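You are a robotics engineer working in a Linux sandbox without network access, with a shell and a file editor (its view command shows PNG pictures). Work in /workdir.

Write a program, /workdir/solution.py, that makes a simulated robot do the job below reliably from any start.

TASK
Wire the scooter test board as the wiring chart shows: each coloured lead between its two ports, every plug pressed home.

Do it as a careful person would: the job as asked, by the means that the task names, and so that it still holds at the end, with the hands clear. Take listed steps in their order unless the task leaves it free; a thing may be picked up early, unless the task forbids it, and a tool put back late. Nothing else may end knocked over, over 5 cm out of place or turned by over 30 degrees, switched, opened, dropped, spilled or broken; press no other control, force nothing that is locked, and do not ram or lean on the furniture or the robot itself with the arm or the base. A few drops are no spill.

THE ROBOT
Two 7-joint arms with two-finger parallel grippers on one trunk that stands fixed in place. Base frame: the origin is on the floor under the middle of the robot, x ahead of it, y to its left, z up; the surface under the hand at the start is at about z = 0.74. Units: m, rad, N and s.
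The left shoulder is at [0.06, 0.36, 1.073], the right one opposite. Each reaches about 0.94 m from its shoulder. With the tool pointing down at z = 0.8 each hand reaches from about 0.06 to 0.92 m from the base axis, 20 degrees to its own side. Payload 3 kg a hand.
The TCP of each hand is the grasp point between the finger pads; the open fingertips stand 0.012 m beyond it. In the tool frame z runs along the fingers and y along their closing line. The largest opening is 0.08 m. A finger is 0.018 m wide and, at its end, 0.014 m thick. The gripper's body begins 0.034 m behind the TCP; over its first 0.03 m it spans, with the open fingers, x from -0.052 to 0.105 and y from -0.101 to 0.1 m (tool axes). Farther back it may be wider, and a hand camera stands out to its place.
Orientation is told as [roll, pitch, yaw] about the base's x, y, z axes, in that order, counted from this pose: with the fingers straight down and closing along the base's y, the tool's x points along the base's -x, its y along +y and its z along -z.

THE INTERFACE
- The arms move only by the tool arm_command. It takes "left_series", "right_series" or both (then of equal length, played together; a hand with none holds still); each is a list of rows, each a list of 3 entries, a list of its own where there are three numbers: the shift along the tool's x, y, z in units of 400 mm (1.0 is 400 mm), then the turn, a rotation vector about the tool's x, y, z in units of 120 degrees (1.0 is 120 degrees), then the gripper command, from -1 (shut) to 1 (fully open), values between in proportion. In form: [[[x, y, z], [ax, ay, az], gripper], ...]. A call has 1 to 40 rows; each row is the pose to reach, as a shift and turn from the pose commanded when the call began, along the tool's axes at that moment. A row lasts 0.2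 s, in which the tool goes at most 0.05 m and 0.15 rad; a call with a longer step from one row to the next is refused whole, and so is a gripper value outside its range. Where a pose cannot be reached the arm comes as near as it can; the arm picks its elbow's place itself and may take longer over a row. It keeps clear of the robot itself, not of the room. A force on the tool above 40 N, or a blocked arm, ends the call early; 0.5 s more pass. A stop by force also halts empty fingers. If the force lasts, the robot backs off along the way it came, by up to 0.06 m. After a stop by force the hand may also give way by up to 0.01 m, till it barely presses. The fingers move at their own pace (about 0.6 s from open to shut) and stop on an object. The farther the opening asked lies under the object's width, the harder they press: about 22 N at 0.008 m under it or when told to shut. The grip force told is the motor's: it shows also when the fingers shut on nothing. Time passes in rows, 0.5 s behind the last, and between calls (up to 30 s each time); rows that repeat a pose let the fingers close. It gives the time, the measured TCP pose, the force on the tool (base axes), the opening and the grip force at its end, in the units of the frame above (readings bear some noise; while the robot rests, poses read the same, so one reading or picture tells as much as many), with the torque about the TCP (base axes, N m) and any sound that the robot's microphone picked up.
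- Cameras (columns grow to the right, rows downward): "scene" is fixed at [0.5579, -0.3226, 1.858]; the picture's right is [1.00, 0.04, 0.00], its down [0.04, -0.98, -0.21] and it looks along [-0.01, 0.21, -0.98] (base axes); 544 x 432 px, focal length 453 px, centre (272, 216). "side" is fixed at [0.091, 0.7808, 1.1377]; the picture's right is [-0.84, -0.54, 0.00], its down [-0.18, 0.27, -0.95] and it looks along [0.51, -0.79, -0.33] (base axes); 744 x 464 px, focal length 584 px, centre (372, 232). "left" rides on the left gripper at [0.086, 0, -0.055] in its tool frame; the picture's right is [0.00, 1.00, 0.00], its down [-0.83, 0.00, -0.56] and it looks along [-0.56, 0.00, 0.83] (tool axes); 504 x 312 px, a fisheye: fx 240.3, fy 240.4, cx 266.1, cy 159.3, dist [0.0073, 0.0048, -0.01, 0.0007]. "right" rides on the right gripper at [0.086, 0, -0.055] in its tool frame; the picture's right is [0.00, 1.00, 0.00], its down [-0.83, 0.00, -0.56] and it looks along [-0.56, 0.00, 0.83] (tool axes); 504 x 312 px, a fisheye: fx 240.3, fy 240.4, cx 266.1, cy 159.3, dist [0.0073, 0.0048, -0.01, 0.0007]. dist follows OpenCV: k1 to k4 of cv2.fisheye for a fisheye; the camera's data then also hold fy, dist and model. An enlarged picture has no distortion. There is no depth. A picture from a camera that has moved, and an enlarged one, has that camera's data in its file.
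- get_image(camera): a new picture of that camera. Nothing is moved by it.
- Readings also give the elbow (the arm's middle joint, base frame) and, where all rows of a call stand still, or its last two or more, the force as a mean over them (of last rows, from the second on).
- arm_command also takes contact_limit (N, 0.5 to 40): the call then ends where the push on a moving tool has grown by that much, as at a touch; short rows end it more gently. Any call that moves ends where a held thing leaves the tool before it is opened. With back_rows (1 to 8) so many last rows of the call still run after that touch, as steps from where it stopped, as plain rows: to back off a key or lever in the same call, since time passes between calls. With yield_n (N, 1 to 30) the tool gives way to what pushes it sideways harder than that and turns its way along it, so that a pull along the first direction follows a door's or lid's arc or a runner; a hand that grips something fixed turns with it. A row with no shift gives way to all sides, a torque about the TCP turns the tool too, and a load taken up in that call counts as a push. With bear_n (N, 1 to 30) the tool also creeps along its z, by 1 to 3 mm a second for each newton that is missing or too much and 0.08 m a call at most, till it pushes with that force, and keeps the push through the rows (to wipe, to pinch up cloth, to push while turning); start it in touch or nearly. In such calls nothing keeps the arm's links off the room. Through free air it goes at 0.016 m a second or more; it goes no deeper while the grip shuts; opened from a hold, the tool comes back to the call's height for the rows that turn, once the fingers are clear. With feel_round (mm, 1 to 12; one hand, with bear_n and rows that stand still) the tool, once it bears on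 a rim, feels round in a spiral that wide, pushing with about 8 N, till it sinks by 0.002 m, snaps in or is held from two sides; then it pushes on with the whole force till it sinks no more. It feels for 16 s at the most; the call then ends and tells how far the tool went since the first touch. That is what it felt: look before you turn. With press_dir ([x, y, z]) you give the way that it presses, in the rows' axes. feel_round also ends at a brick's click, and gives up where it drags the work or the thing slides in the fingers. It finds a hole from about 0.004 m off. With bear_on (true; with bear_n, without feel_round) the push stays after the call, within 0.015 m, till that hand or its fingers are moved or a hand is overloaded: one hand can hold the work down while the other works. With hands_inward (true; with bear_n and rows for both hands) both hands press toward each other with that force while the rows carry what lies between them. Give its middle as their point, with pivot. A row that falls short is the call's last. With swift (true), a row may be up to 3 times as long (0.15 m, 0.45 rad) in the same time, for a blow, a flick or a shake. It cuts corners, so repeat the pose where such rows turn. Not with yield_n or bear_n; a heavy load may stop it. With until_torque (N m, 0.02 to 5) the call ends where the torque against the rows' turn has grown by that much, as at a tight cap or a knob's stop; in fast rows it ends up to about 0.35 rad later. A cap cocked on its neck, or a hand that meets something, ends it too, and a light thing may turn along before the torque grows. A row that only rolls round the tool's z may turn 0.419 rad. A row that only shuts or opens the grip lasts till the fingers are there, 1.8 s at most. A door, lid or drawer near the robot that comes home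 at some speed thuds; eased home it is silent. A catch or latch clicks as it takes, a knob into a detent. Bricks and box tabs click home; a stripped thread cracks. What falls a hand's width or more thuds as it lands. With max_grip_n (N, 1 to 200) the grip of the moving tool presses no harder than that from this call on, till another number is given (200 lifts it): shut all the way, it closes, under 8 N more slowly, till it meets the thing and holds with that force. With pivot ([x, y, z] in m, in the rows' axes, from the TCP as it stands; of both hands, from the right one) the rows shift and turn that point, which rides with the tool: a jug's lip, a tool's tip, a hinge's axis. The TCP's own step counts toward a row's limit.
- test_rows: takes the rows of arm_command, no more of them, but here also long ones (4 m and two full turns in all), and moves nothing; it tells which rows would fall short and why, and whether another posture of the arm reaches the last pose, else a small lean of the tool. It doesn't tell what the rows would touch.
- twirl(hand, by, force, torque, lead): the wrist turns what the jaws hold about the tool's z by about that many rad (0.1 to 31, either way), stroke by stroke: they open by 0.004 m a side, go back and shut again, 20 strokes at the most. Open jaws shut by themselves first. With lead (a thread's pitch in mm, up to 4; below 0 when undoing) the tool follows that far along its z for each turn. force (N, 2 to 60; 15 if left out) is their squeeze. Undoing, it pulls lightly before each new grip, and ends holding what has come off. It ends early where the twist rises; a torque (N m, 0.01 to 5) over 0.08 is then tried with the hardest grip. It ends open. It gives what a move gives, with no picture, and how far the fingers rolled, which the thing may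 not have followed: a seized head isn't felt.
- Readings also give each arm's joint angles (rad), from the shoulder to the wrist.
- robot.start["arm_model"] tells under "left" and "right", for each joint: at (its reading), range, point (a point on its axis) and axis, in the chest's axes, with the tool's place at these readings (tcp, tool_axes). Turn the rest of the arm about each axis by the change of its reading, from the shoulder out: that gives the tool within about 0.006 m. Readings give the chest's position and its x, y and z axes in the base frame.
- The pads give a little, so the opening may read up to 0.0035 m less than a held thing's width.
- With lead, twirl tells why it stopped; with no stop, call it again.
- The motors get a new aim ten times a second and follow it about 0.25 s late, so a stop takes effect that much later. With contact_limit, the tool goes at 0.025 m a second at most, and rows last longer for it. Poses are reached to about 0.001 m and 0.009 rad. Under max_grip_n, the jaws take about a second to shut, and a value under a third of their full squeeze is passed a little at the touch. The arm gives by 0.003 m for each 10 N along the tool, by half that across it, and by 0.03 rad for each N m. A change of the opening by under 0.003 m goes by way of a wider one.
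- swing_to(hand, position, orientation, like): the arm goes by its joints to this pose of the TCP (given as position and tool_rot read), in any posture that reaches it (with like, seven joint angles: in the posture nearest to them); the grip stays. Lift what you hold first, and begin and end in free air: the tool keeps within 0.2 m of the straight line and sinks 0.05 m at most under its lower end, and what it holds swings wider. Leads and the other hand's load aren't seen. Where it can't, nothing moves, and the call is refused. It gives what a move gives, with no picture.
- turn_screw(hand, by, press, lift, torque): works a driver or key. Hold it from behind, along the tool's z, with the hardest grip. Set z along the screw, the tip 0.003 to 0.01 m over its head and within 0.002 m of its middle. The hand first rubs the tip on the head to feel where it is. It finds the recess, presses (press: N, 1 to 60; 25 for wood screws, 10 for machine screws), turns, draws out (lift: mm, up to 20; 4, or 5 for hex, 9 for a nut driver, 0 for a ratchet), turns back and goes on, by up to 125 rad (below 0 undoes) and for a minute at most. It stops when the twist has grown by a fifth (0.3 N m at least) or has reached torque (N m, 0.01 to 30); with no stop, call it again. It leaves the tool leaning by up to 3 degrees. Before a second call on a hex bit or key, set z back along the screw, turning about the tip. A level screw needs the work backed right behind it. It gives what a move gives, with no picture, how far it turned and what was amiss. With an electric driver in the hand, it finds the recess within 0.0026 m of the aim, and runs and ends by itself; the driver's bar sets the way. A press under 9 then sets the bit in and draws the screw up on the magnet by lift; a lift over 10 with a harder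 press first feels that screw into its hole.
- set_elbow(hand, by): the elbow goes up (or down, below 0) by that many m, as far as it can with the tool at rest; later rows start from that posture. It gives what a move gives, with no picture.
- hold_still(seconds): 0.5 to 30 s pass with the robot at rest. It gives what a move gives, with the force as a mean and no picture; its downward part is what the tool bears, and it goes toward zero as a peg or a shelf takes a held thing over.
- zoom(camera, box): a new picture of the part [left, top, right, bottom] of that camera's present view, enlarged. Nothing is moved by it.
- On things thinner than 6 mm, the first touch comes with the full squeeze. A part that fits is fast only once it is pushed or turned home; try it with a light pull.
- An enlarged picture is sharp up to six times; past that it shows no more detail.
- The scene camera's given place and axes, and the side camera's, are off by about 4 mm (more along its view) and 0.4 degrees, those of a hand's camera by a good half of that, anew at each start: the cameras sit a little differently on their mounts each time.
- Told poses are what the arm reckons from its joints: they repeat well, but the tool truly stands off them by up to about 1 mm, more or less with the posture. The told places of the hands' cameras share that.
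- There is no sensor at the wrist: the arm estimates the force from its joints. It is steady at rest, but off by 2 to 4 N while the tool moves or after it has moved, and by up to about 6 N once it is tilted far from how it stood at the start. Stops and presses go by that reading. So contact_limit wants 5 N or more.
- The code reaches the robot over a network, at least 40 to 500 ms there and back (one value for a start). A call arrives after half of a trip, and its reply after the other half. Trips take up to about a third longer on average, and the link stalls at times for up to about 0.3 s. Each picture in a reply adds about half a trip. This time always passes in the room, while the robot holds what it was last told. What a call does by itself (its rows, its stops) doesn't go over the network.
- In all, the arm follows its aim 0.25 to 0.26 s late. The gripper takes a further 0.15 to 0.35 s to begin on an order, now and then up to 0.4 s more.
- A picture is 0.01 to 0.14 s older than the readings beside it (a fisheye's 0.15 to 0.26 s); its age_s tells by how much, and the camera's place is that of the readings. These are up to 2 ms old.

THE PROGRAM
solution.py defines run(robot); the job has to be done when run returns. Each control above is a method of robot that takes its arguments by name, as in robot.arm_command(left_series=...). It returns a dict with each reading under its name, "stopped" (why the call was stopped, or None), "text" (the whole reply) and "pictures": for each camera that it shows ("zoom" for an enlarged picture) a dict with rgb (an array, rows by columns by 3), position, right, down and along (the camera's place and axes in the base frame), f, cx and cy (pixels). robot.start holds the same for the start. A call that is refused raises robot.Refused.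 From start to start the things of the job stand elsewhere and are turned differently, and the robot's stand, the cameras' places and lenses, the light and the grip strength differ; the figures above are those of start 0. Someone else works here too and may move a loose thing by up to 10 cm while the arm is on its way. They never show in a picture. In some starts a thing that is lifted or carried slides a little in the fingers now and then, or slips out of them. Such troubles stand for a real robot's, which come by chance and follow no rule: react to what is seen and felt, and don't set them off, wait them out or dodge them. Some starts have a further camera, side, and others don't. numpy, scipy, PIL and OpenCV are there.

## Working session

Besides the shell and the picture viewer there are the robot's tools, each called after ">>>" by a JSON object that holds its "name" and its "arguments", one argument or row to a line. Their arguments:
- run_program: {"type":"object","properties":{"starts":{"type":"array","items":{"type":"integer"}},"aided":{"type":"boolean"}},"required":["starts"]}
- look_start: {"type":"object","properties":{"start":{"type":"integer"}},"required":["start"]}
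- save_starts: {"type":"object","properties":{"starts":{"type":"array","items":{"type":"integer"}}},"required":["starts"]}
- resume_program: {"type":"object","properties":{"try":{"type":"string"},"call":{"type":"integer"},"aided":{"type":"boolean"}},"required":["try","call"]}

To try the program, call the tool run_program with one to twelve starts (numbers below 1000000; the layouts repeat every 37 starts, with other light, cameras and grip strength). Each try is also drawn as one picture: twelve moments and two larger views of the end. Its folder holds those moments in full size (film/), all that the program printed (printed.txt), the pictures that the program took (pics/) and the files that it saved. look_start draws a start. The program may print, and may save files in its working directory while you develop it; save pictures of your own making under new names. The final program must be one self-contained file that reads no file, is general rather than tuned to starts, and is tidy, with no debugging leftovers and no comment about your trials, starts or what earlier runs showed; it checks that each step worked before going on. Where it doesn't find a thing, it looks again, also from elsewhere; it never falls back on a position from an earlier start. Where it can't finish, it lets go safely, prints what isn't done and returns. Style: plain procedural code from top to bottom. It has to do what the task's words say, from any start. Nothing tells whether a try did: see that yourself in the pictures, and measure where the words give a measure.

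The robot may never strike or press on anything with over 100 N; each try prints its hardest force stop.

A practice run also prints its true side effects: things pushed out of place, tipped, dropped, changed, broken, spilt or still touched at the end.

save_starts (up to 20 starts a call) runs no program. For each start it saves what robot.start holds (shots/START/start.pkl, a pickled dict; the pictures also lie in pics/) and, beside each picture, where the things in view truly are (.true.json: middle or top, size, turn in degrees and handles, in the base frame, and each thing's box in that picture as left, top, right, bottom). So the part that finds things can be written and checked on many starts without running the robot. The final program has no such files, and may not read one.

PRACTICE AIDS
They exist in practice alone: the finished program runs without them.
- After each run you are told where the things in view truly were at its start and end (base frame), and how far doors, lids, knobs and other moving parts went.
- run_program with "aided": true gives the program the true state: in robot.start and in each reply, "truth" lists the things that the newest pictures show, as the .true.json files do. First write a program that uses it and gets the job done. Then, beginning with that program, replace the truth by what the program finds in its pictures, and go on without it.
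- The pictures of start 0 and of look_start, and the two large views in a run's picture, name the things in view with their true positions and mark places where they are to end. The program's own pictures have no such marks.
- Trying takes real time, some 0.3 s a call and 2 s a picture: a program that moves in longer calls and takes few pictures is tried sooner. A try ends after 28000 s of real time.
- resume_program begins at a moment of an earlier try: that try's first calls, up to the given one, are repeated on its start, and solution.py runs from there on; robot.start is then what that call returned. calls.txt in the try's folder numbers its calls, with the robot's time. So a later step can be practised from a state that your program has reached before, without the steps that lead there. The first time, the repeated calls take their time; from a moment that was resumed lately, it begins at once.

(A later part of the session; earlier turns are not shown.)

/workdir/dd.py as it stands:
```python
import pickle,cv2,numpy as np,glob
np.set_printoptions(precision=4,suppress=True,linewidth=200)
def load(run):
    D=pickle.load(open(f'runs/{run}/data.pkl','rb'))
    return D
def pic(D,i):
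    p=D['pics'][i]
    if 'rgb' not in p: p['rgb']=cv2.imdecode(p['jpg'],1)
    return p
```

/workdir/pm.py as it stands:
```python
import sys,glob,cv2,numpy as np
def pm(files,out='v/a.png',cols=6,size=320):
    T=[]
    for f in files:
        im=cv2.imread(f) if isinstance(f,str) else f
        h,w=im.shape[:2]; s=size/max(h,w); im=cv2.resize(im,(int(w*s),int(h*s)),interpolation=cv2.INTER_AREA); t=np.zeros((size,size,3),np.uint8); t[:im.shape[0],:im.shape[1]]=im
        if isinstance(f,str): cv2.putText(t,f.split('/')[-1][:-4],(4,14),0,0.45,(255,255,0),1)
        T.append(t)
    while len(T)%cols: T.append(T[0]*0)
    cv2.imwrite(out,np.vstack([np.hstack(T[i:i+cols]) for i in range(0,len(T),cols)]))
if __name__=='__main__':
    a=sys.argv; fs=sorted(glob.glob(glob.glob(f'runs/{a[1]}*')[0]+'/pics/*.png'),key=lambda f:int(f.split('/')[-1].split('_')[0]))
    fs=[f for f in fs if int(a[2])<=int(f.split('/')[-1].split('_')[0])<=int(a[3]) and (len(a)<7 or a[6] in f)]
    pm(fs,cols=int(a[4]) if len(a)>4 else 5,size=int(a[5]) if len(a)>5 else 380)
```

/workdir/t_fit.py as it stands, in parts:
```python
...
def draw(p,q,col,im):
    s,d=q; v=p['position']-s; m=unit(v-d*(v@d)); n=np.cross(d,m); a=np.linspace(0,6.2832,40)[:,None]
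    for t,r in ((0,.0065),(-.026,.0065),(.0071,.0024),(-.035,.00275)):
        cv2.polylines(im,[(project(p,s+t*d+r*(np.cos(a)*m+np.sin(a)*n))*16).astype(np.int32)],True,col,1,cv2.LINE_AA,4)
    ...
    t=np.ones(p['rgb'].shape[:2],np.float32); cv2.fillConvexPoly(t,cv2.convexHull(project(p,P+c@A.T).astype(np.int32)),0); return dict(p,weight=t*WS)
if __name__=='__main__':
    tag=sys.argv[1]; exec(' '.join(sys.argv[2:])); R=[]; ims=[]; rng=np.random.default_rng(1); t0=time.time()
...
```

```bash
cd /workdir; for s in 0 9 11 19; do echo == $s; grep -E "MISHAP|real time|stopped|swing" runs/013_start$s/log.txt | cut -c1-220; done; head -60 runs/013_start9/log.txt | cut -c1-200
```

```text
== 0
[13 22s]     stopped in row 13 (left hand): the force on the tool changed by as much as was asked; the commanded pose now l [] ('left', [0.573, -0.0224, 0.7764], [1.5, -1.1, -1.3], 0.0032, [0.515, 0.723, 0.127, 1.833, -0
[27 45s]     stopped in row 13 (right hand): the force on the tool changed by as much as was asked; the commanded pose now  [] ('right', [0.5715, -0.1222, 0.7768], [0.5, -0.7, -0.4], 0.0036, [0.333, 0.565, 0.093, 2.14, -
[45 71s]     stopped in row 14 (left hand): the force on the tool changed by as much as was asked; the commanded pose now l [] ('left', [0.5614, 0.1631, 0.7526], [1.1, -0.9, -0.2], 0.014, [0.34, 0.579, 0.028, 2.217, -0.0
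[69 109s] MISHAP orange the right hand closed to 0.0000 m, which is not a cross hold
[83 126s] MISHAP orange the right hand closed to 0.0000 m, which is not a cross hold
[134 198s] MISHAP orange the plug does not hang freely
[164 239s] MISHAP orange the plug does not sit well across the fingers
[203 301s] MISHAP orange the plug does not sit well across the fingers
[229 341s] MISHAP orange the plug does not hang freely
[279 411s] MISHAP brown the plug did not snap home
[320 470s]     stopped in row 13 (right hand): the force on the tool changed by as much as was asked; the commanded pose now  [] ('right', [0.5548, -0.4771, 0.7527], [0.2, 0.5, 1.3], 0.0144, [-0.192, 0.531, -0.031, 2.32,
[336 491s] MISHAP blue the plug does not hang freely
[349 504s] MISHAP blue the plug does not hang freely
[361 516s] MISHAP blue the plug does not hang freely
[374 529s] MISHAP blue the plug does not hang freely
[386 542s] MISHAP blue the plug does not hang freely
[399 555s] MISHAP blue the plug does not hang freely
[735 1051s]     stopped in row 9 (left hand): the force on the tool changed by as much as was asked; the commanded pose now li [] ('left', [0.5498, -0.0461, 0.7923], [-0.1, 2.3, 5.0], 0.0122, [0.855, 0.684, -0.166, 1.859
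[736 1052s] MISHAP red the plug did not snap home
[749 1065s] MISHAP red the plug did not snap home
[755 1069s] MISHAP red the plug does not sit well along the fingers
[871 1246s]     stopped in row 9 (right hand): the force on the tool changed by as much as was asked; the commanded pose now l [] ('right', [0.5501, -0.0816, 0.7946], [-1.1, -1.0, 2.6], 0.0122, [0.559, 0.517, -0.04, 2.16
[872 1247s] MISHAP purple the plug did not snap home
[883 1258s]     stopped in row 7 (right hand): the force on the tool changed by as much as was asked; the commanded pose now l [] ('right', [0.5499, -0.0813, 0.7943], [-0.8, -2.0, 1.6], 0.0122, [0.567, 0.518, -0.045, 2.1
[884 1259s] MISHAP purple the plug did not snap home
[918 1300s] real time 4837.446338653564
== 9
[14 28s]     stopped in row 13 (left hand): the force on the tool changed by as much as was asked; the commanded pose now l [] ('left', [0.6746, -0.0747, 0.7766], [-0.8, -0.5, 0.9], 0.003, [0.518, 1.047, 0.143, 1.21, -0.
[28 56s]     stopped in row 15 (right hand): the force on the tool changed by as much as was asked; the commanded pose now  [] ('right', [0.6737, -0.1742, 0.7761], [1.1, 1.8, -0.7], 0.003, [0.264, 0.723, 0.031, 1.827, -0
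[180 320s]     stopped in row 14 (right hand): the force on the tool changed by as much as was asked; the commanded pose now  [] ('right', [0.6582, -0.5334, 0.7521], [0.6, 0.3, 0.6], 0.0241, [-0.209, 0.737, -0.07, 1.892,
[197 351s] MISHAP blue the left hand closed to 0.0033 m, which is not a cross hold
[210 370s] MISHAP blue the left hand closed to 0.0000 m, which is not a cross hold
[222 387s] MISHAP blue the left hand closed to 0.0000 m, which is not a cross hold
[236 407s] MISHAP blue the left hand closed to 0.0000 m, which is not a cross hold
[250 428s] MISHAP blue the left hand closed to 0.0000 m, which is not a cross hold
[260 440s] MISHAP blue the plug does not hang freely
[675 1185s] real time 3978.3983502388
== 11
[13 26s]     stopped in row 13 (left hand): the force on the tool passed its limit at 40 N (the readings are from after the [] ('left', [0.524, 0.0281, 0.7759], [-0.9, 0.6, -0.5], 0.0037, [0.459, 0.585, 0.148, 2.112, -0.
[27 56s]     stopped in row 13 (right hand): the force on the tool changed by as much as was asked; the commanded pose now  [] ('right', [0.5237, -0.0721, 0.7765], [-1.0, 1.5, 2.1], 0.0041, [0.407, 0.536, 0.131, 2.206, -
[117 221s]     stopped in row 14 (left hand): the force on the tool changed by as much as was asked; the commanded pose now l [] ('left', [0.4733, 0.4494, 0.7522], [0.4, 2.2, 0.0], 0.0144, [-0.201, 0.414, -0.009, 2.595, 
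[440 841s]     stopped in row 14 (right hand): the force on the tool changed by as much as was asked; the commanded pose now  [] ('right', [0.5501, -0.2583, 0.7525], [0.5, 0.1, 0.0], 0.0337, [0.323, 0.524, -0.093, 2.342,
[454 869s] MISHAP green the left hand closed to 0.0000 m, which is not a cross hold
[530 1006s] MISHAP red the cable is no longer where it was seen
[541 1027s] MISHAP red the cable is no longer where it was seen
[553 1048s] MISHAP red the cable is no longer where it was seen
[564 1067s] MISHAP red the cable is no longer where it was seen
[575 1087s] MISHAP red the cable is no longer where it was seen
[587 1108s] MISHAP red the cable is no longer where it was seen
[674 1265s] real time 4024.4317145347595
== 19
[13 22s]     stopped in row 14 (left hand): the force on the tool changed by as much as was asked; the commanded pose now l [] ('left', [0.6775, 0.0276, 0.7763], [0.4, -0.9, -0.5], 0.0034, [0.447, 0.871, 0.054, 1.539, -0
[27 45s]     stopped in row 14 (right hand): the force on the tool changed by as much as was asked; the commanded pose now  [] ('right', [0.6749, -0.0725, 0.776], [1.6, -0.9, 0.8], 0.0036, [0.367, 0.813, 0.079, 1.653, -0
[188 283s]     stopped in row 14 (right hand): the force on the tool changed by as much as was asked; the commanded pose now  [] ('right', [0.675, -0.448, 0.7521], [0.8, 0.2, 0.4], 0.0142, [-0.22, 0.735, 0.075, 1.894, -0
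[205 308s] MISHAP blue the plug does not hang freely
[218 322s] MISHAP blue the plug does not hang freely
[231 335s] MISHAP blue the plug does not hang freely
[243 349s] MISHAP blue the plug does not hang freely
[257 363s] MISHAP blue the plug does not hang freely
[269 376s] MISHAP blue the plug does not hang freely
[284 396s] MISHAP yellow the cable is no longer where it was seen
[301 417s]     stopped in row 12 (left hand): the force on the tool changed by as much as was asked; the commanded pose now l [] ('left', [0.6005, 0.2777, 0.7577], [1.0, -1.2, 2.2], 0.0218, [0.232, 0.583, -0.051, 2.321, 
[447 635s]     stopped in row 12 (left hand): the force on the tool changed by as much as was asked; the commanded pose now l [] ('left', [0.642, 0.4684, 0.756], [-2.1, -1.7, 1.7], 0.0245, [-0.298, 0.668, 0.105, 2.019, -
[447 635s] MISHAP black the fingers met something on the way down
[464 656s]     stopped in row 13 (left hand): the force on the tool changed by as much as was asked; the commanded pose now l [] ('left', [0.7177, 0.4583, 0.7525], [-1.4, -1.3, 1.1], 0.0242, [-0.213, 0.829, 0.068, 1.7, -
[508 723s] MISHAP black the left hand closed to 0.0000 m, which is not a cross hold
[526 744s] MISHAP black the left hand closed to 0.0000 m, which is not a cross hold
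[543 762s] MISHAP black the left hand closed to 0.0000 m, which is not a cross hold
[560 780s] MISHAP black the left hand closed to 0.0000 m, which is not a cross hold
[577 798s] MISHAP black the left hand closed to 0.0000 m, which is not a cross hold
[663 923s] MISHAP green the plug did not snap home
[674 935s] MISHAP green the plug did not snap home
[685 947s] MISHAP green the plug did not snap home
[691 951s] MISHAP green the plug does not sit well along the fingers
[713 987s] MISHAP green the plug does not hang freely
[725 1002s] MISHAP green the plug does not hang freely
[771 1068s]     stopped in row 9 (left hand): the force on the tool changed by as much as was asked; the commanded pose now li [] ('left', [0.6505, 0.0542, 0.79], [0.1, -0.2, 2.2], 0.0118, [0.459, 0.745, 0.021, 1.737, -0
[792 1097s] MISHAP red the plug did not snap home
[803 1109s] MISHAP red the plug did not snap home
[815 1121s] MISHAP red the plug did not snap home
[821 1125s] MISHAP red the plug does not sit well along the fingers
[843 1161s] MISHAP red the plug does not hang freely
[885 1220s] MISHAP red the plug did not snap home
[951 1316s] MISHAP purple the plug did not snap home
[963 1328s] MISHAP purple the plug did not snap home
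[975 1341s] MISHAP purple the plug did not snap home
[982 1346s] MISHAP purple the plug does not sit well along the fingers
[1009 1388s] MISHAP purple the left hand closed to 0.0000 m, which is not a cross hold
[1019 1400s] MISHAP purple the plug does not hang freely
[1022 1403s]     stopped in row 4 (left hand): the arm was blocked; the commanded pose is now the measured one ['the left wrist leant on something, up to 12 N'] ('left', [0.5746, 0.0278, 0.9349], [1.9, -5.4, -0.8], 0.049
[1023 1403s] real time 5955.125330448151
[3 8s]     None ['left hand out of reach, approached as far as the arm can: row 9 (row 9: the arm is stretched; short by 0.019 m and 0.017 rad)'] ('left', [0.663, -0.0616, 0.9666], [-0.9, -1.9, 0.8], 
[14 28s]     stopped in row 13 (left hand): the force on the tool changed by as much as was asked; the commanded pose now l [] ('left', [0.6746, -0.0747, 0.7766], [-0.8, -0.5, 0.9], 0.003, [0.518, 1.0
[14 28s] felt left 0.7646 [-0.8, -0.5, 0.9]
[28 56s]     stopped in row 15 (right hand): the force on the tool changed by as much as was asked; the commanded pose now  [] ('right', [0.6737, -0.1742, 0.7761], [1.1, 1.8, -0.7], 0.003, [0.264, 0.7
[28 56s] felt right 0.7641 [1.1, 1.8, -0.7]
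[30 60s] calibrated [ 0.6746 -0.1209  0.7642 -0.1813] [ 0.0009 -0.0006  0.0006  0.001   0.0062  0.0059  0.0017] [ 0.003   0.001  -0.0006 -0.0008  0.004   0.0046 -0.0018] [18, 18, 12, 17, 9, 18, 18, 11
[33 68s] chart 0.80859905 1.204665 18
[37 73s] step orange {'left': None, 'right': None} [7, 8]
[40 76s] fit spot orange 0.85 [0.9] moved [-0.7  1.7  0.4] 2 deg err 1.2
[40 76s] fit spot orange 1.17 [1.21] moved [-0.9  1.   0.3] 2 deg err 1.0
[40 76s] spot orange 2.05 1.17 28.2 43 [-0.0938  0.2418 -0.0172]
[41 76s] fit spot orange 1.06 [1.12] moved [-3.   1.5 -0.1] 2 deg err 1.2
[41 76s] fit spot orange 1.03 [1.09] moved [-3.3  0.7  0.1] 2 deg err 1.2
[41 76s] spot orange 1.74 1.06 27.8 43 [ 0.2269  0.2531 -0.0176]
[41 76s] grasp orange left 0.58 [-0.095   0.2417 -0.0093] 10 None 0.022
[43 82s] fit table orange 1.17 [1.2  1.16] moved [ 0.1 -0.1 -0.4] 1 deg err 1.1
[46 89s] down -0.0008 [0.3, -0.4, 0.8]
[47 90s] in hand left [0.5988 7.7066] 100.4 deg 0.0118
[48 94s] step orange {'left': 'cross', 'right': None} [7, 8]
[53 102s] fit cross orange 0.94 [1.03 0.97 0.95] moved [-0.4 -1.7  0.6] 0 deg err 2.3
[53 102s] in hand left [-1.0064  8.5637] 100.7 deg 0.0118
[57 109s] in hand right [-0.6415 24.0478] -0.3 deg 0.0118
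[59 113s] step orange {'left': None, 'right': 'along'} [7, 8]
[63 115s] moved 0.0000
[64 115s] fit hang orange 1.51 [1.54] moved [ 0.7 -8.2 -0.7] 5 deg err 1.8
[64 115s] hang spot 1.54 [ 0.0001 -0.0082 -0.0002]
[66 121s] fit hang2 orange 1.30 [1.51 1.11] moved [ 0.1 -2.4  0. ] 3 deg err 1.1
[70 128s] in hand left [0.0346 3.9052] 104.1 deg 0.0118
[70 128s] step orange {'left': 'cross', 'right': 'along'} [7, 8]
[73 132s] fit along orange 0.58 [0.7 0.5] moved [-0.2 -0.  -1.2] 1 deg err 0.8
[73 132s] in hand right [-0.4922 25.2587] -0.8 deg 0.0118
[74 132s] socket 8 [0.2937 0.4573]
[77 140s] insert 8 [0.822  0.2017 0.2357] [-6.2, 0.7, 14.5] snap
[79 145s] step orange {'left': 'cross', 'right': None} [7]
[84 152s] fit cross orange 0.77 [0.79 1.19 0.45] moved [ 0.3 -1.6 -0.5] 1 deg err 2.7
[84 152s] in hand left [-0.6791  5.4165] 103.8 deg 0.0118
[87 158s] in hand right [-0.0716 24.5007] 0.0 deg 0.0118
[89 161s] step orange {'left': None, 'right': 'along'} [7]
[92 166s] fit along orange 0.72 [0.89 0.64] moved [-0.1 -0.2 -2.6] 1 deg err 1.5
[92 166s] in hand right [ 0.0337 27.1172] -0.6 deg 0.0118
[93 166s] socket 7 [-0.1545  0.4579]
[95 173s] insert 7 [ 1.4588  0.2017 -1.2227] [-4.2, -0.4, 12.9] snap
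[100 183s] step brown {'left': None, 'right': None} [2, 4]
[103 187s] fit spot brown 0.78 [0.81] moved [ 0.3  1.4 -0.1] 1 deg err 475.6
[103 187s] fit spot brown 0.73 [0.77] moved [-0.2 -2.4  0.3] 2 deg err 479.5
[103 187s] spot brown 1.61 0.78 0.0 1 [ 0.1414 -0.1007 -0.0176]
[104 187s] fit spot brown 0.57 [0.64] moved [-1.   2.5  0.8] 4 deg err 843.9
[104 187s] fit spot brown 0.66 [0.72] moved [-1.   3.1  0. ] 1 deg err 843.3
[104 187s] spot brown 1.50 0.66 0.0 1 [-0.1642 -0.4866 -0.0175]
[105 187s] fit spot brown 0.36 [0.43] moved [-0.6  3.8  0.5] 3 deg err 847.6
[105 187s] fit spot brown 0.40 [0.48] moved [-1.3  3.4  1. ] 5 deg err 848.1
[105 187s] spot brown 1.21 0.40 0.0 1 [ 0.0316 -0.4868 -0.0165]
[106 187s] fit spot brown 0.33 [0.47] moved [-5.2  9.7  0.9] 9 deg err 829.0
[106 187s] fit spot brown 0.39 [0.48] moved [-3.5  2.7 -0.3] 1 deg err 836.1
[106 187s] spot brown 1.15 0.39 2.0 33 [ 0.2569 -0.4868 -0.0178]
[109 195s] fit spot brown 0.84 [0.93] moved [ 0.3 -3.5 -0.3] 2 deg err 1.1
[109 195s] fit spot brown 1.07 [1.16] moved [ 0.3 -2.8  0.4] 2 deg err 1.1
[109 195s] spot brown 1.69 1.07 20.9 43 [-0.1179  0.3679 -0.0171]
[110 195s] fit spot brown 0.69 [0.79] moved [-1.3 -6.2 -0.8] 8 deg err 268.3
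[110 195s] fit spot brown 0.76 [0.89] moved [  2.  -10.1   0.6] 7 deg err 271.8
```

```bash
cd /workdir; grep -v "fit spot" runs/013_start0/log.txt | sed -n 6,60p | cut -c1-150; echo; grep -v "fit spot" runs/013_start0/log.txt | awk -F'[][ ]' '$2>=310 && $2<=352' | cut -c1-150
```

```text
[32 55s] chart 0.8292565 0.8371061 18
[36 59s] step orange {'left': None, 'right': None} [7, 8]
[39 61s] spot orange 2.17 1.20 28.4 43 [-0.0898  0.2368 -0.0172]
[40 61s] spot orange 1.84 1.20 28.1 43 [ 0.2302  0.2453 -0.0176]
[40 61s] grasp orange left 2.62 [-0.0146  0.2357 -0.0115] None (0.252, np.float64(90.0)) 0.014
[42 65s] cable orange 0.82 [-0.0004 -0.002   0.    ]
[45 71s]     stopped in row 14 (left hand): the force on the tool changed by as much as was asked; the commanded pose now l [] ('left', [0.5614, 0.163
[45 71s] down -0.0005 [1.1, -0.9, -0.2]
[48 77s] step orange {'left': 'cable', 'right': None} [7, 8]
[52 82s] moved 0.0472
[54 82s] moved 0.0716
[56 82s] moved 0.0639
[58 82s] moved 0.0580
[60 82s] moved 0.0431
[62 82s] moved 0.0000
[63 82s] fit hang orange 1.19 [1.24] moved [ 0.1 -1.7  0.6] 6 deg err 50.1
[63 82s] hang spot 1.67 [-0.0027 -0.0017 -0.0061]
[65 104s] fit hang2 orange 0.57 [1.14 0.06] moved [ 0.  -7.8  0.8] 2 deg err 42.6
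[69 109s] MISHAP orange the right hand closed to 0.0000 m, which is not a cross hold
[72 112s] step orange {'left': 'cable', 'right': None} [7, 8]
[76 115s] moved 0.0135
[78 115s] moved 0.0000
[79 115s] fit hang orange 1.16 [1.22] moved [ 0.6 -2.  -0.1] 6 deg err 49.4
[79 115s] hang spot 1.62 [-0.0029 -0.002  -0.0044]
[81 122s] fit hang2 orange 0.61 [1.19 0.05] moved [-0.  -2.8  0.2] 2 deg err 46.9
[83 126s] MISHAP orange the right hand closed to 0.0000 m, which is not a cross hold
[86 128s] step orange {'left': 'cable', 'right': None} [7, 8]
[90 131s] moved 0.0868
[92 131s] moved 0.0000
[93 131s] fit hang orange 1.20 [1.24] moved [-1.9  1.2 -0.3] 5 deg err 51.9
[93 131s] hang spot 1.62 [-0.0024  0.0012 -0.0052]
[95 138s] fit hang2 orange 0.72 [0.86 0.87] moved [ -0.6 -51.9   6. ] 21 deg err 4.5
[97 142s] in hand right [-0.3883  3.5672] 104.0 deg 0.0119
[97 142s] step orange {'left': 'cable', 'right': 'cross'} [7, 8]
[100 147s] step orange {'left': None, 'right': 'cross'} [7, 8]
[104 155s] moved 0.0919
[106 155s] moved 0.0250
[108 155s] moved 0.0000
[109 155s] fit hang orange 1.20 [1.33] moved [-4.6 18.9  4.1] 28 deg err 6.9
[109 155s] hang spot 1.35 [0.0171 0.0189 0.0126]
[111 165s] fit hang2 orange 1.17 [1.29 1.12] moved [-0.5  6.   0.7] 5 deg err 1.1
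[113 169s] in hand left [0.188  3.9382] 103.8 deg 0.0122
[113 169s] step orange {'left': 'cross', 'right': 'cable'} [7, 8]
[116 175s] step orange {'left': 'cross', 'right': None} [7, 8]
[121 182s] fit cross orange 0.71 [0.81 1.06 0.37] moved [-0.   0.1  0.5] 2 deg err 1.2
[121 182s] in hand left [-0.1005  3.5057] 101.4 deg 0.0122
[123 186s] in hand right [-0.038  25.2206] -0.1 deg 0.0122
[125 189s] step orange {'left': None, 'right': 'along'} [7, 8]
[129 191s] moved 0.0194
[131 191s] moved 0.0001
[132 191s] fit hang orange 1.14 [1.27] moved [-1.1  5.3  3.7] 27 deg err 9.3
[132 191s] hang spot 1.25 [0.0086 0.0053 0.0203]
[134 198s] fit hang2 orange 0.88 [0.86 1.05] moved [-1.5  7.   0.5] 8 deg err 0.9
[134 198s] MISHAP orange the plug does not hang freely
[137 202s]     None ['the left wrist leant on something, up to 65 N'] ('left', [0.5805, 0.0224, 0.9372], [-0.5, -3.6, -1.8], 0.05, [0.152, 0.986, 0.08

[311 457s] step blue {'left': None, 'right': None} [3, 5]
[314 460s] spot blue 2.26 1.32 27.3 43 [-0.1016 -0.4024 -0.0168]
[315 460s] spot blue 1.99 1.17 27.2 43 [ 0.219  -0.3961 -0.0174]
[315 460s] grasp blue right 2.08 [-0.0196 -0.4066 -0.0115] None (0.246, np.float64(90.0)) 0.014
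[317 464s] cable blue 0.91 [-0. -0.  0.]
[320 470s]     stopped in row 13 (right hand): the force on the tool changed by as much as was asked; the commanded pose now  [] ('right', [0.5548, -0
[320 470s] down -0.0004 [0.2, 0.5, 1.3]
[323 475s] step blue {'left': None, 'right': 'cable'} [3, 5]
[327 480s] moved 0.0438
[329 480s] moved 0.0201
[331 480s] moved 0.0000
[332 480s] fit hang blue 0.82 [0.85] moved [0.  3.6 3.4] 1 deg 
[332 480s] hang spot 1.72 [-0.02    0.0036 -0.0752]
[333 480s] fit hang blue 0.84 [0.86] moved [ 0.2  0.4 -0.9] 3 deg 
[333 480s] hang spot 1.72 [-0.021   0.0004  0.1047]
[334 480s] fit hang blue 0.91 [0.93] moved [0.1 5.  2. ] 2 deg 
[334 480s] hang spot 1.61 [-0.0199  0.005  -0.0418]
[336 491s] fit hang2 blue 0.52 [1.02 0.02] moved [0.  1.2 0.3] 0 deg 
[336 491s] MISHAP blue the plug does not hang freely
[339 494s] step blue {'left': None, 'right': 'cable'} [3, 5]
[343 497s] moved 0.0188
[345 497s] moved 0.0000
[346 497s] fit hang blue 0.79 [0.82] moved [0.2 4.4 3.4] 0 deg 
[346 497s] hang spot 1.73 [-0.0199  0.0044 -0.0751]
[347 497s] fit hang blue 0.88 [0.94] moved [ 0.5  7.3 -0.7] 10 deg 
[347 497s] hang spot 1.73 [-0.0206  0.0073  0.1049]
[349 504s] fit hang2 blue 0.47 [ 0.95 -0.01] moved [ 0.1  1.2 -0.4] 2 deg 
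[349 504s] MISHAP blue the plug does not hang freely
[352 507s] step blue {'left': None, 'right': 'cable'} [3, 5]
```

```bash
cd /workdir; cat > sf.py <<'EOF'
# sf.py RUN tag colour [from to] [full] : show fits
from t_fit import *
def fits(run,tag=None,colour=None):
    D=load(run); return D,[f for f in D['fits'] if (tag is None or f['tag'] in tag.split(',')) and (colour is None or f['colour'] in colour.split(','))]
def whole(p,q,text):
    im=p['rgb'][:,:,::-1].copy(); draw(p,q,(0,255,0),im); cv2.putText(im,text,(4,24),0,.8,(255,255,0),2); return im
if __name__=='__main__':
    ims=[]
    for spec in sys.argv[3:]:
        run,tag,col,a,b=spec.split(':'); D,F=fits(run,tag,col or None)
        for f in F[int(a):int(b)]:
            for i in f['pics']: ims.append(whole(pic(D,i),f['plug'],f'{run[9:]} {f["tag"]} {D["pics"][i]["time"]:.0f}s {f["score"]:.2f}'))
    pm(ims,cols=int(sys.argv[1]),size=int(sys.argv[2]))
EOF
sed -i "s/^if __name__=='__main__':/if 0:/" t_fit.py; python3 sf.py 6 300 013_start0:hang2:orange:0:3 013_start0:hang2:blue:0:1 013_start9:hang2:blue:0:2 013_start19:hang2:blue:0:1 013_start11:hang2:green:0:1 013_start19:hang2:black:0:1
```

```text
(no output)
```

View /workdir/v/a.png

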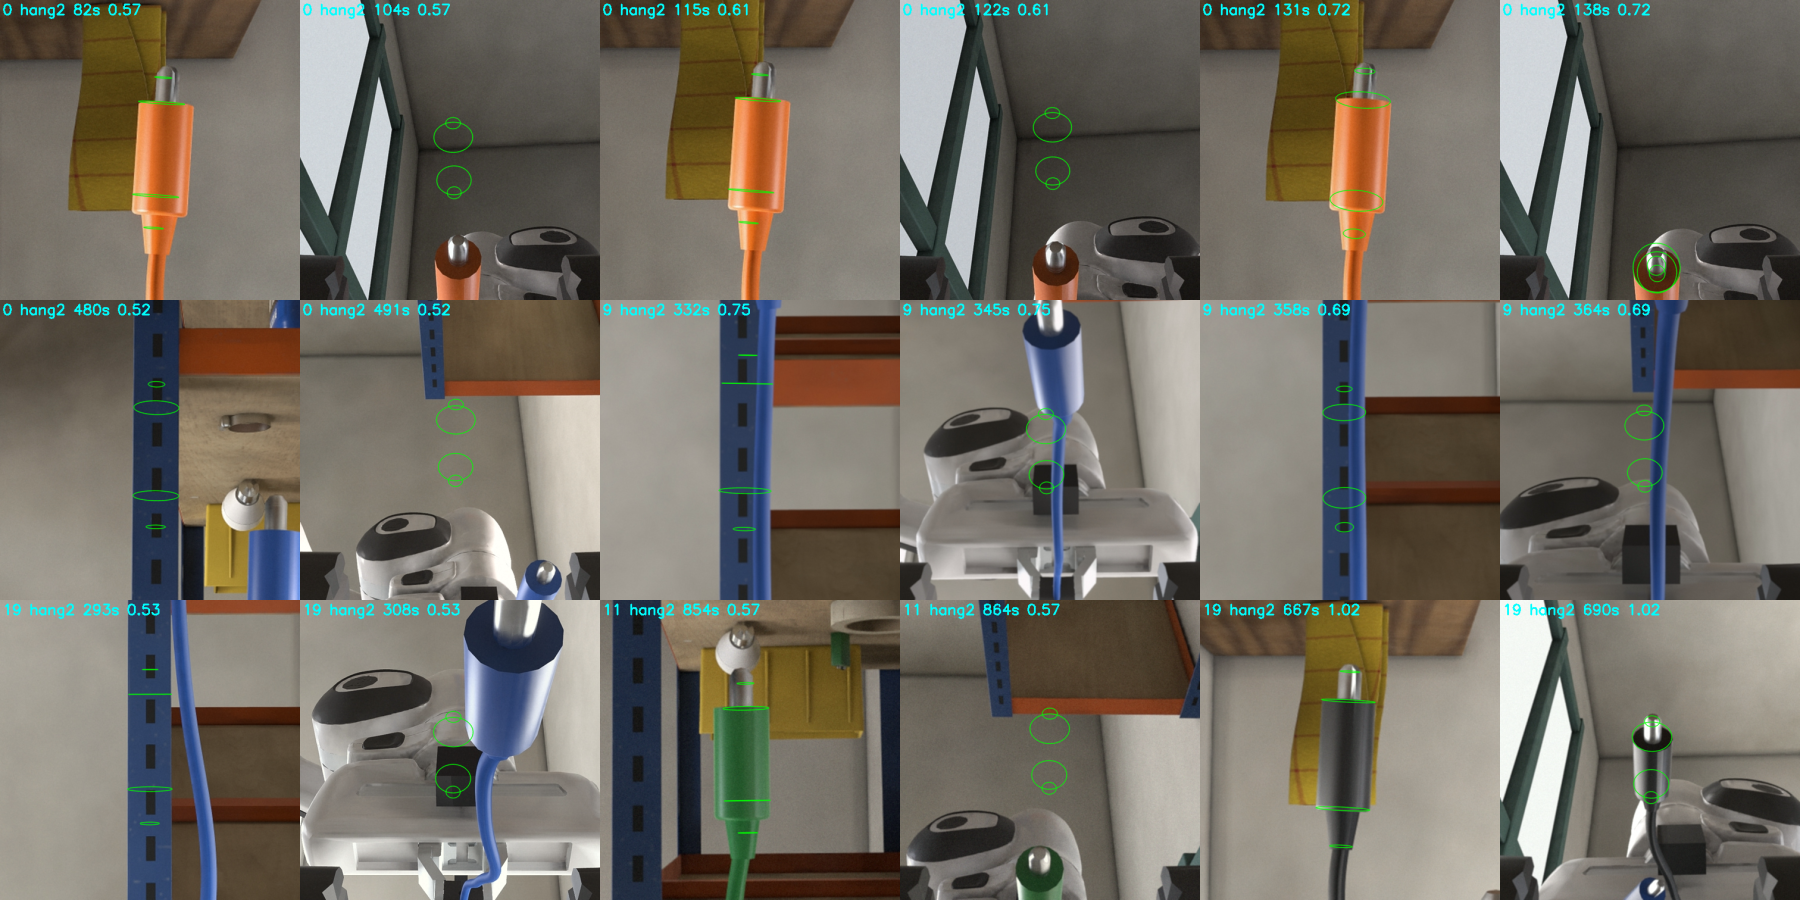

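```bash
cd /workdir; cat > sp.py <<'EOF'
# sp.py cols size run:tag:t0:t1 ...   pictures by tag/time
from dd import *
from pm import pm
import sys
ims=[]
for spec in sys.argv[3:]:
    run,tag,a,b=spec.split(':'); D=load(run); last=None
    for p in D['pics']:
        if float(a)<=p['time']<=float(b) and (not tag or p['tag'] in tag.split(',')):
            im=pic(D,p['index'])['rgb'][...,::-1].copy(); cv2.putText(im,f'{run[9:]} {p["hand"][0]} {p["tag"] or ""} {p["time"]:.0f}s #{p["index"]}',(4,24),0,.8,(255,255,0),2); ims.append(im)
pm(ims[:36],cols=int(sys.argv[1]),size=int(sys.argv[2]))
EOF
python3 sp.py 6 300 013_start0:hang:140:345 013_start0:socket:400:415 013_start0:socket:1040:1260 013_start19:socket:900:1345;  grep -v "fit spot" runs/013_start0/log.txt | awk -F'[][ ]' '$2>=137 && $2<=232' | grep -v moved.0 | cut -c1-130
```

```text
[137 202s]     None ['the left wrist leant on something, up to 65 N'] ('left', [0.5805, 0.0224, 0.9372], [-0.5, -3.6, -1.8], 0.05,
[137 202s] step orange {'left': None, 'right': 'along'} [7, 8]
[138 206s]     None ['the left wrist leant on something, up to 67 N'] ('left', [0.5485, 0.0893, 1.0565], [1.1, -0.8, -2.3], 0.05, 
[140 206s]     None ['the left wrist leant on something, up to 67 N']
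[142 206s]     None ['the left wrist leant on something, up to 67 N']
[144 206s]     None ['the left wrist leant on something, up to 67 N']
[146 206s] fit hang orange 1.05 [1.13] moved [  0.3 -28.5  -1.1] 5 deg err 49.1
[146 206s] hang spot 1.27 [ 0.0119 -0.0285  0.0169]
[148 216s] fit hang2 orange 0.66 [0.76 0.8 ] moved [-1.3 40.8  1.3] 1 deg err 8.1
[150 219s] in hand left [-0.6334  3.8779] 103.9 deg 0.0119
[150 219s] step orange {'left': 'cross', 'right': 'along'} [7, 8]
[153 223s] fit along orange 0.62 [0.9  0.48] moved [-0.5 -0.9 -1.2] 2 deg err 1.4
[153 223s] in hand right [ 0.4389 26.3756] 2.2 deg 0.0122
[154 223s] socket 8 [0.1642 0.2894]
[157 229s] insert 8 [ 0.5594  0.5292 -0.7598] [-6.6, 0.5, 16.4] snap
[159 233s] step orange {'left': 'cross', 'right': None} [7]
[164 239s] fit cross orange 0.65 [0.57 1.2  0.62] moved [-0.9 -1.9  2.6] 32 deg err 1.4
[164 239s] in hand left [-3.9063  3.5518] 71.8 deg 0.0119
[164 239s] MISHAP orange the plug does not sit well across the fingers
[167 243s] step orange {'left': 'cable', 'right': None} [7]
[168 244s]     None ['heard: thud'] ('left', [0.6019, -0.0546, 0.9094], [1.9, -0.7, -2.2], 0.05, [0.651, 0.518, -0.108, 1.885, 1.3
[169 245s] step orange {'left': None, 'right': None} [7]
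[172 254s] unplug orange 8
[173 255s] in hand right [-0.2207 25.615 ] -0.2 deg 0.0122
[174 257s]     None ['heard: pop'] ('right', [0.6023, -0.2138, 0.8141], [-0.9, -1.0, -0.5], 0.0122, [0.515, 0.482, -0.237, 2.169, 
[175 260s] step orange {'left': None, 'right': 'along'} [7, 8]
[186 265s] fit hang orange 1.06 [1.1] moved [-0.3 16.2 -0.2] 1 deg err 1.9
[186 265s] hang spot 1.45 [0.0164 0.0162 0.022 ]
[188 278s] fit hang2 orange 0.81 [1.01 0.66] moved [-0.6  5.8  0.1] 2 deg err 3.6
[190 282s] in hand left [-0.3021  4.3176] 104.1 deg 0.0115
[190 282s] step orange {'left': 'cross', 'right': 'along'} [7, 8]
[193 286s] fit along orange 0.72 [0.81 0.68] moved [ 1.1 -0.1 -0. ] 0 deg err 0.6
[193 286s] in hand right [-1.2969 25.6487] -0.7 deg 0.0122
[194 286s] socket 8 [0.1871 0.3546]
[196 291s] insert 8 [ 0.4838  0.6966 -0.233 ] [-3.8, -1.6, 20.6] snap
[198 295s] step orange {'left': 'cross', 'right': None} [7]
[203 301s] fit cross orange 0.67 [0.86 0.69 0.86] moved [ 0.1 -8.  -6.3] 25 deg err 1.5
[203 301s] in hand left [-0.9591 14.5387] 78.8 deg 0.0115
[203 301s] MISHAP orange the plug does not sit well across the fingers
[206 304s] step orange {'left': 'cable', 'right': None} [7]
[207 306s]     None ['heard: thud'] ('left', [0.6022, -0.0535, 0.9094], [1.3, -0.3, -2.0], 0.0497, [1.072, 0.604, -0.607, 1.88, 1.
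[208 307s] step orange {'left': None, 'right': None} [7]
[211 316s] unplug orange 8
[212 317s] in hand right [-0.6716 25.0171] 0.1 deg 0.0122
[213 318s]     None ['heard: pop'] ('right', [0.6027, -0.214, 0.8145], [-1.3, 0.1, 1.1], 0.0122, [0.51, 0.482, -0.232, 2.164, 0.22
[214 322s] step orange {'left': None, 'right': 'along'} [7, 8]
[225 326s] fit hang orange 0.70 [0.77] moved [  3.1 -14.8   3.5] 11 deg err 56.4
[225 326s] hang spot 1.24 [ 0.0481 -0.0148  0.0734]
[226 326s] fit hang orange 0.65 [0.74] moved [-1.7  3.3  0.5] 14 deg err 14.5
[226 326s] hang spot 1.15 [0.0183 0.0033 0.0384]
[227 326s] fit hang orange 0.44 [0.56] moved [  9.7 -53.6  15.8] 19 deg err 115.9
[227 326s] hang spot 0.85 [ 0.0373 -0.0536  0.1225]
[229 341s] fit hang2 orange 0.43 [0.77 0.1 ] moved [-0.2  1.9 -0.5] 0 deg err 54.2
[229 341s] MISHAP orange the plug does not hang freely
```

View /workdir/v/a.png

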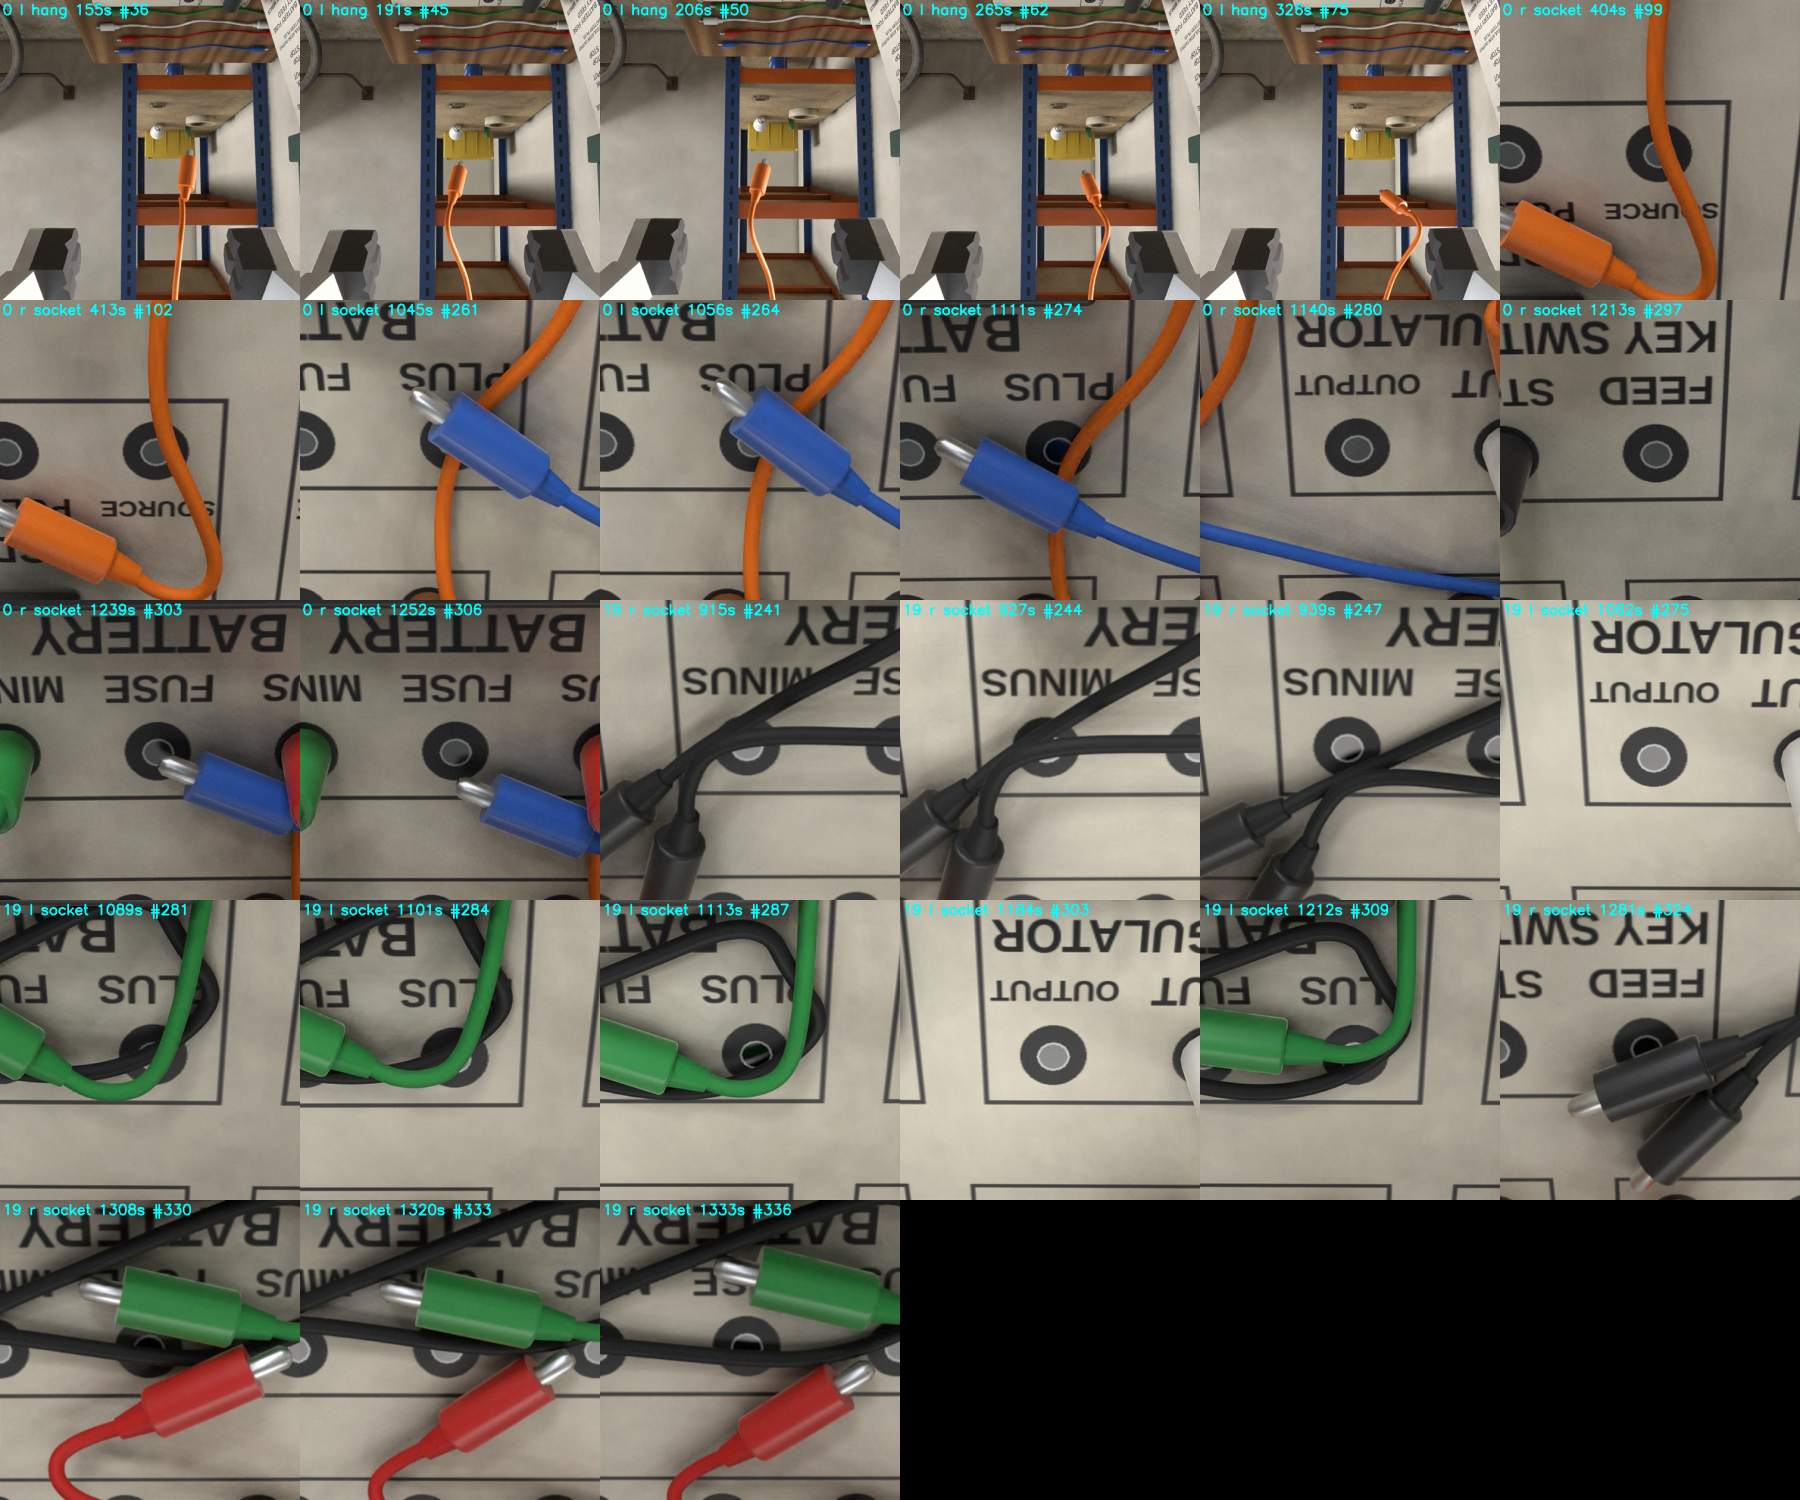

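```bash
cd /workdir; L(){ grep -v "fit spot" runs/$1/log.txt | awk -F'[][ ]' -v a=$2 -v b=$3 '$2>=a && $2<=b' | grep -v moved.0 | cut -c1-${4:-130}; }; declare -f L > L.sh; L 013_start11 520 545; L 013_start19 275 303;  L 013_start19 436 528; python3 sp.py 6 300 013_start11::995:1008 013_start19::385:398 013_start19::620:656 013_start19:hang:660:745 013_start19::735:745
```

```text
[524 995s] step red {'left': None, 'right': None} [12, 13]
[527 999s] spot red 1.63 1.23 28.2 43 [ 0.0091 -0.1468  0.0052]
[528 999s] spot red 0.85 0.57 0.0 1 [-0.0287 -0.1173  0.006 ]
[528 999s] grasp red right 8.81 [-0.0431 -0.0933  0.0125] None (0.23700000000000002, np.float64(-90.0)) 0.014
[530 1006s] cable red 0.14 [-0.009  -0.0009  0.    ]
[530 1006s] MISHAP red the cable is no longer where it was seen
[535 1014s] step red {'left': None, 'right': None} [12, 13]
[538 1018s] spot red 1.55 1.24 28.7 43 [ 0.0092 -0.1468  0.0055]
[539 1018s] spot red 0.95 0.57 0.0 1 [-0.0284 -0.1171  0.0061]
[539 1018s] grasp red right 9.42 [-0.0404  0.0584  0.0125] None (0.228, np.float64(90.0)) 0.014
[541 1027s] cable red -0.00 [-0. -0.  0.]
[541 1027s] MISHAP red the cable is no longer where it was seen
[276 386s] step yellow {'left': None, 'right': None} [0, 10]
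[279 389s] spot yellow 2.29 1.58 13.9 21 [-0.0731  0.2982 -0.0183]
[280 389s] spot yellow 0.79 0.43 11.4 21 [ 0.0783  0.2842 -0.0201]
[281 389s] spot yellow 0.76 0.49 1.5 7 [-0.0036  0.2853 -0.0166]
[282 389s] spot yellow 0.73 0.43 5.3 11 [-0.0127  0.288  -0.0154]
[282 389s] grasp yellow left 2.21 [ 0.0091  0.2847 -0.0115] None (0.231, np.float64(90.0)) 0.024
[284 396s] cable yellow 0.13 [ 0.0003  0.001  -0.    ]
[284 396s] MISHAP yellow the cable is no longer where it was seen
[290 402s] step yellow {'left': None, 'right': None} [0, 10]
[293 405s] spot yellow 2.30 0.72 0.3 16 [ 0.2229  0.2702 -0.0154]
[294 405s] spot yellow 2.29 1.55 14.3 22 [-0.0734  0.2981 -0.0182]
[295 405s] spot yellow 0.80 0.45 10.9 22 [ 0.0776  0.287  -0.013 ]
[296 405s] spot yellow 0.74 0.43 1.5 4 [ 0.0284  0.2855 -0.0185]
[296 405s] grasp yellow left 3.38 [-0.0752  0.2983 -0.0087] 10 None 0.022
[298 411s] fit table yellow 1.06 [1.59 0.54] moved [-0.   0.   0.5] 0 deg err 1.0
[301 417s]     stopped in row 12 (left hand): the force on the tool changed by as much as was asked; the commanded pose now l [] (
[301 417s] down 0.0022 [1.0, -1.2, 2.2]
[303 419s] in hand left [ 0.7048 11.5916] 100.2 deg 0.0118
[437 620s] step black {'left': None, 'right': None} [6, 17]
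[440 623s] spot black 1.69 0.78 14.2 43 [ 0.2093  0.4623 -0.0169]
[441 623s] spot black 1.48 0.21 0.0 1 [ 0.0161  0.5537 -0.0173]
[442 623s] spot black 0.83 0.40 0.0 1 [0.1029 0.1299 0.0062]
[442 623s] grasp black left 4.46 [-0.0328  0.491  -0.0115] None (0.252, np.float64(90.0)) 0.024
[444 629s] cable black 0.87 [-0.0014 -0.0032  0.    ]
[447 635s]     stopped in row 12 (left hand): the force on the tool changed by as much as was asked; the commanded pose now l [] (
[447 635s] down 0.0033 [-2.1, -1.7, 1.7]
[447 635s] MISHAP black the fingers met something on the way down
[453 641s] step black {'left': None, 'right': None} [6, 17]
[456 644s] spot black 1.70 0.81 9.0 27 [ 0.2098  0.4622 -0.0172]
[457 644s] spot black 1.52 0.48 0.0 1 [ 0.0142  0.5519 -0.0176]
[458 644s] spot black 1.13 0.37 0.1 2 [0.0906 0.1106 0.0061]
[459 644s] spot black 0.89 0.56 0.0 1 [ 0.1496  0.0442 -0.0188]
[459 644s] grasp black left 8.21 [ 0.0411  0.4795 -0.0115] None (0.17400000000000002, np.float64(90.0)) 0.024
[461 651s] cable black 0.85 [ 0.0003 -0.0009  0.    ]
[464 656s]     stopped in row 13 (left hand): the force on the tool changed by as much as was asked; the commanded pose now l [] (
[464 656s] down -0.0002 [-1.4, -1.3, 1.1]
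[467 662s] step black {'left': 'cable', 'right': None} [6, 17]
[482 667s] fit hang black 0.79 [0.84] moved [ -0.3 -12.   -3.4] 6 deg err 93.3
[482 667s] hang spot 1.58 [-0.028  -0.012   0.0773]
[483 667s] fit hang black 0.54 [0.6] moved [-0.8 -3.3 -0.1] 9 deg err 123.9
[483 667s] hang spot 1.55 [-0.0644 -0.0033  0.0893]
[484 667s] fit hang black 1.22 [1.31] moved [ -0.1 -37.2   3.8] 6 deg err 9.0
[484 667s] hang spot 1.35 [ 0.0145 -0.0372 -0.    ]
[486 690s] fit hang2 black 1.02 [1.23 0.88] moved [-0.8 -6.3  0.9] 1 deg err 2.4
[490 695s] in hand right [-0.7221  4.3196] 104.3 deg 0.0115
[490 695s] step black {'left': 'cable', 'right': 'cross'} [6, 17]
[493 701s] step black {'left': None, 'right': 'cross'} [6, 17]
[502 708s] fit hang black 0.52 [0.57] moved [-5.3 14.7 -3.4] 7 deg err 97.4
[502 708s] hang spot 1.44 [0.063  0.0147 0.0874]
[503 708s] fit hang black 0.47 [0.57] moved [-2.1 -2.7 -2.7] 17 deg err 126.8
[503 708s] hang spot 1.38 [-0.0695 -0.0027  0.0894]
[504 708s] fit hang black 1.10 [1.18] moved [ -0.2 -15.3  -1.9] 10 deg err 72.7
[504 708s] hang spot 1.34 [ 0.0239 -0.0153  0.0097]
[506 719s] fit hang2 black 0.61 [1.11 0.11] moved [0.1 1.  0.1] 0 deg err 71.8
[508 723s] MISHAP black the left hand closed to 0.0000 m, which is not a cross hold
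[511 726s] step black {'left': None, 'right': 'cross'} [6, 17]
[520 729s] fit hang black 0.43 [0.51] moved [ 0.   5.8 -3.6] 9 deg err 119.0
[520 729s] hang spot 1.40 [-0.0676  0.0058  0.0896]
[521 729s] fit hang black 1.10 [1.18] moved [  0.  -22.5  -2.4] 10 deg err 73.9
[521 729s] hang spot 1.31 [ 0.0206 -0.0225  0.0092]
[523 739s] fit hang2 black 0.59 [1.12 0.07] moved [ 0.1 -1.5 -0.1] 0 deg err 75.5
[526 744s] MISHAP black the left hand closed to 0.0000 m, which is not a cross hold
```

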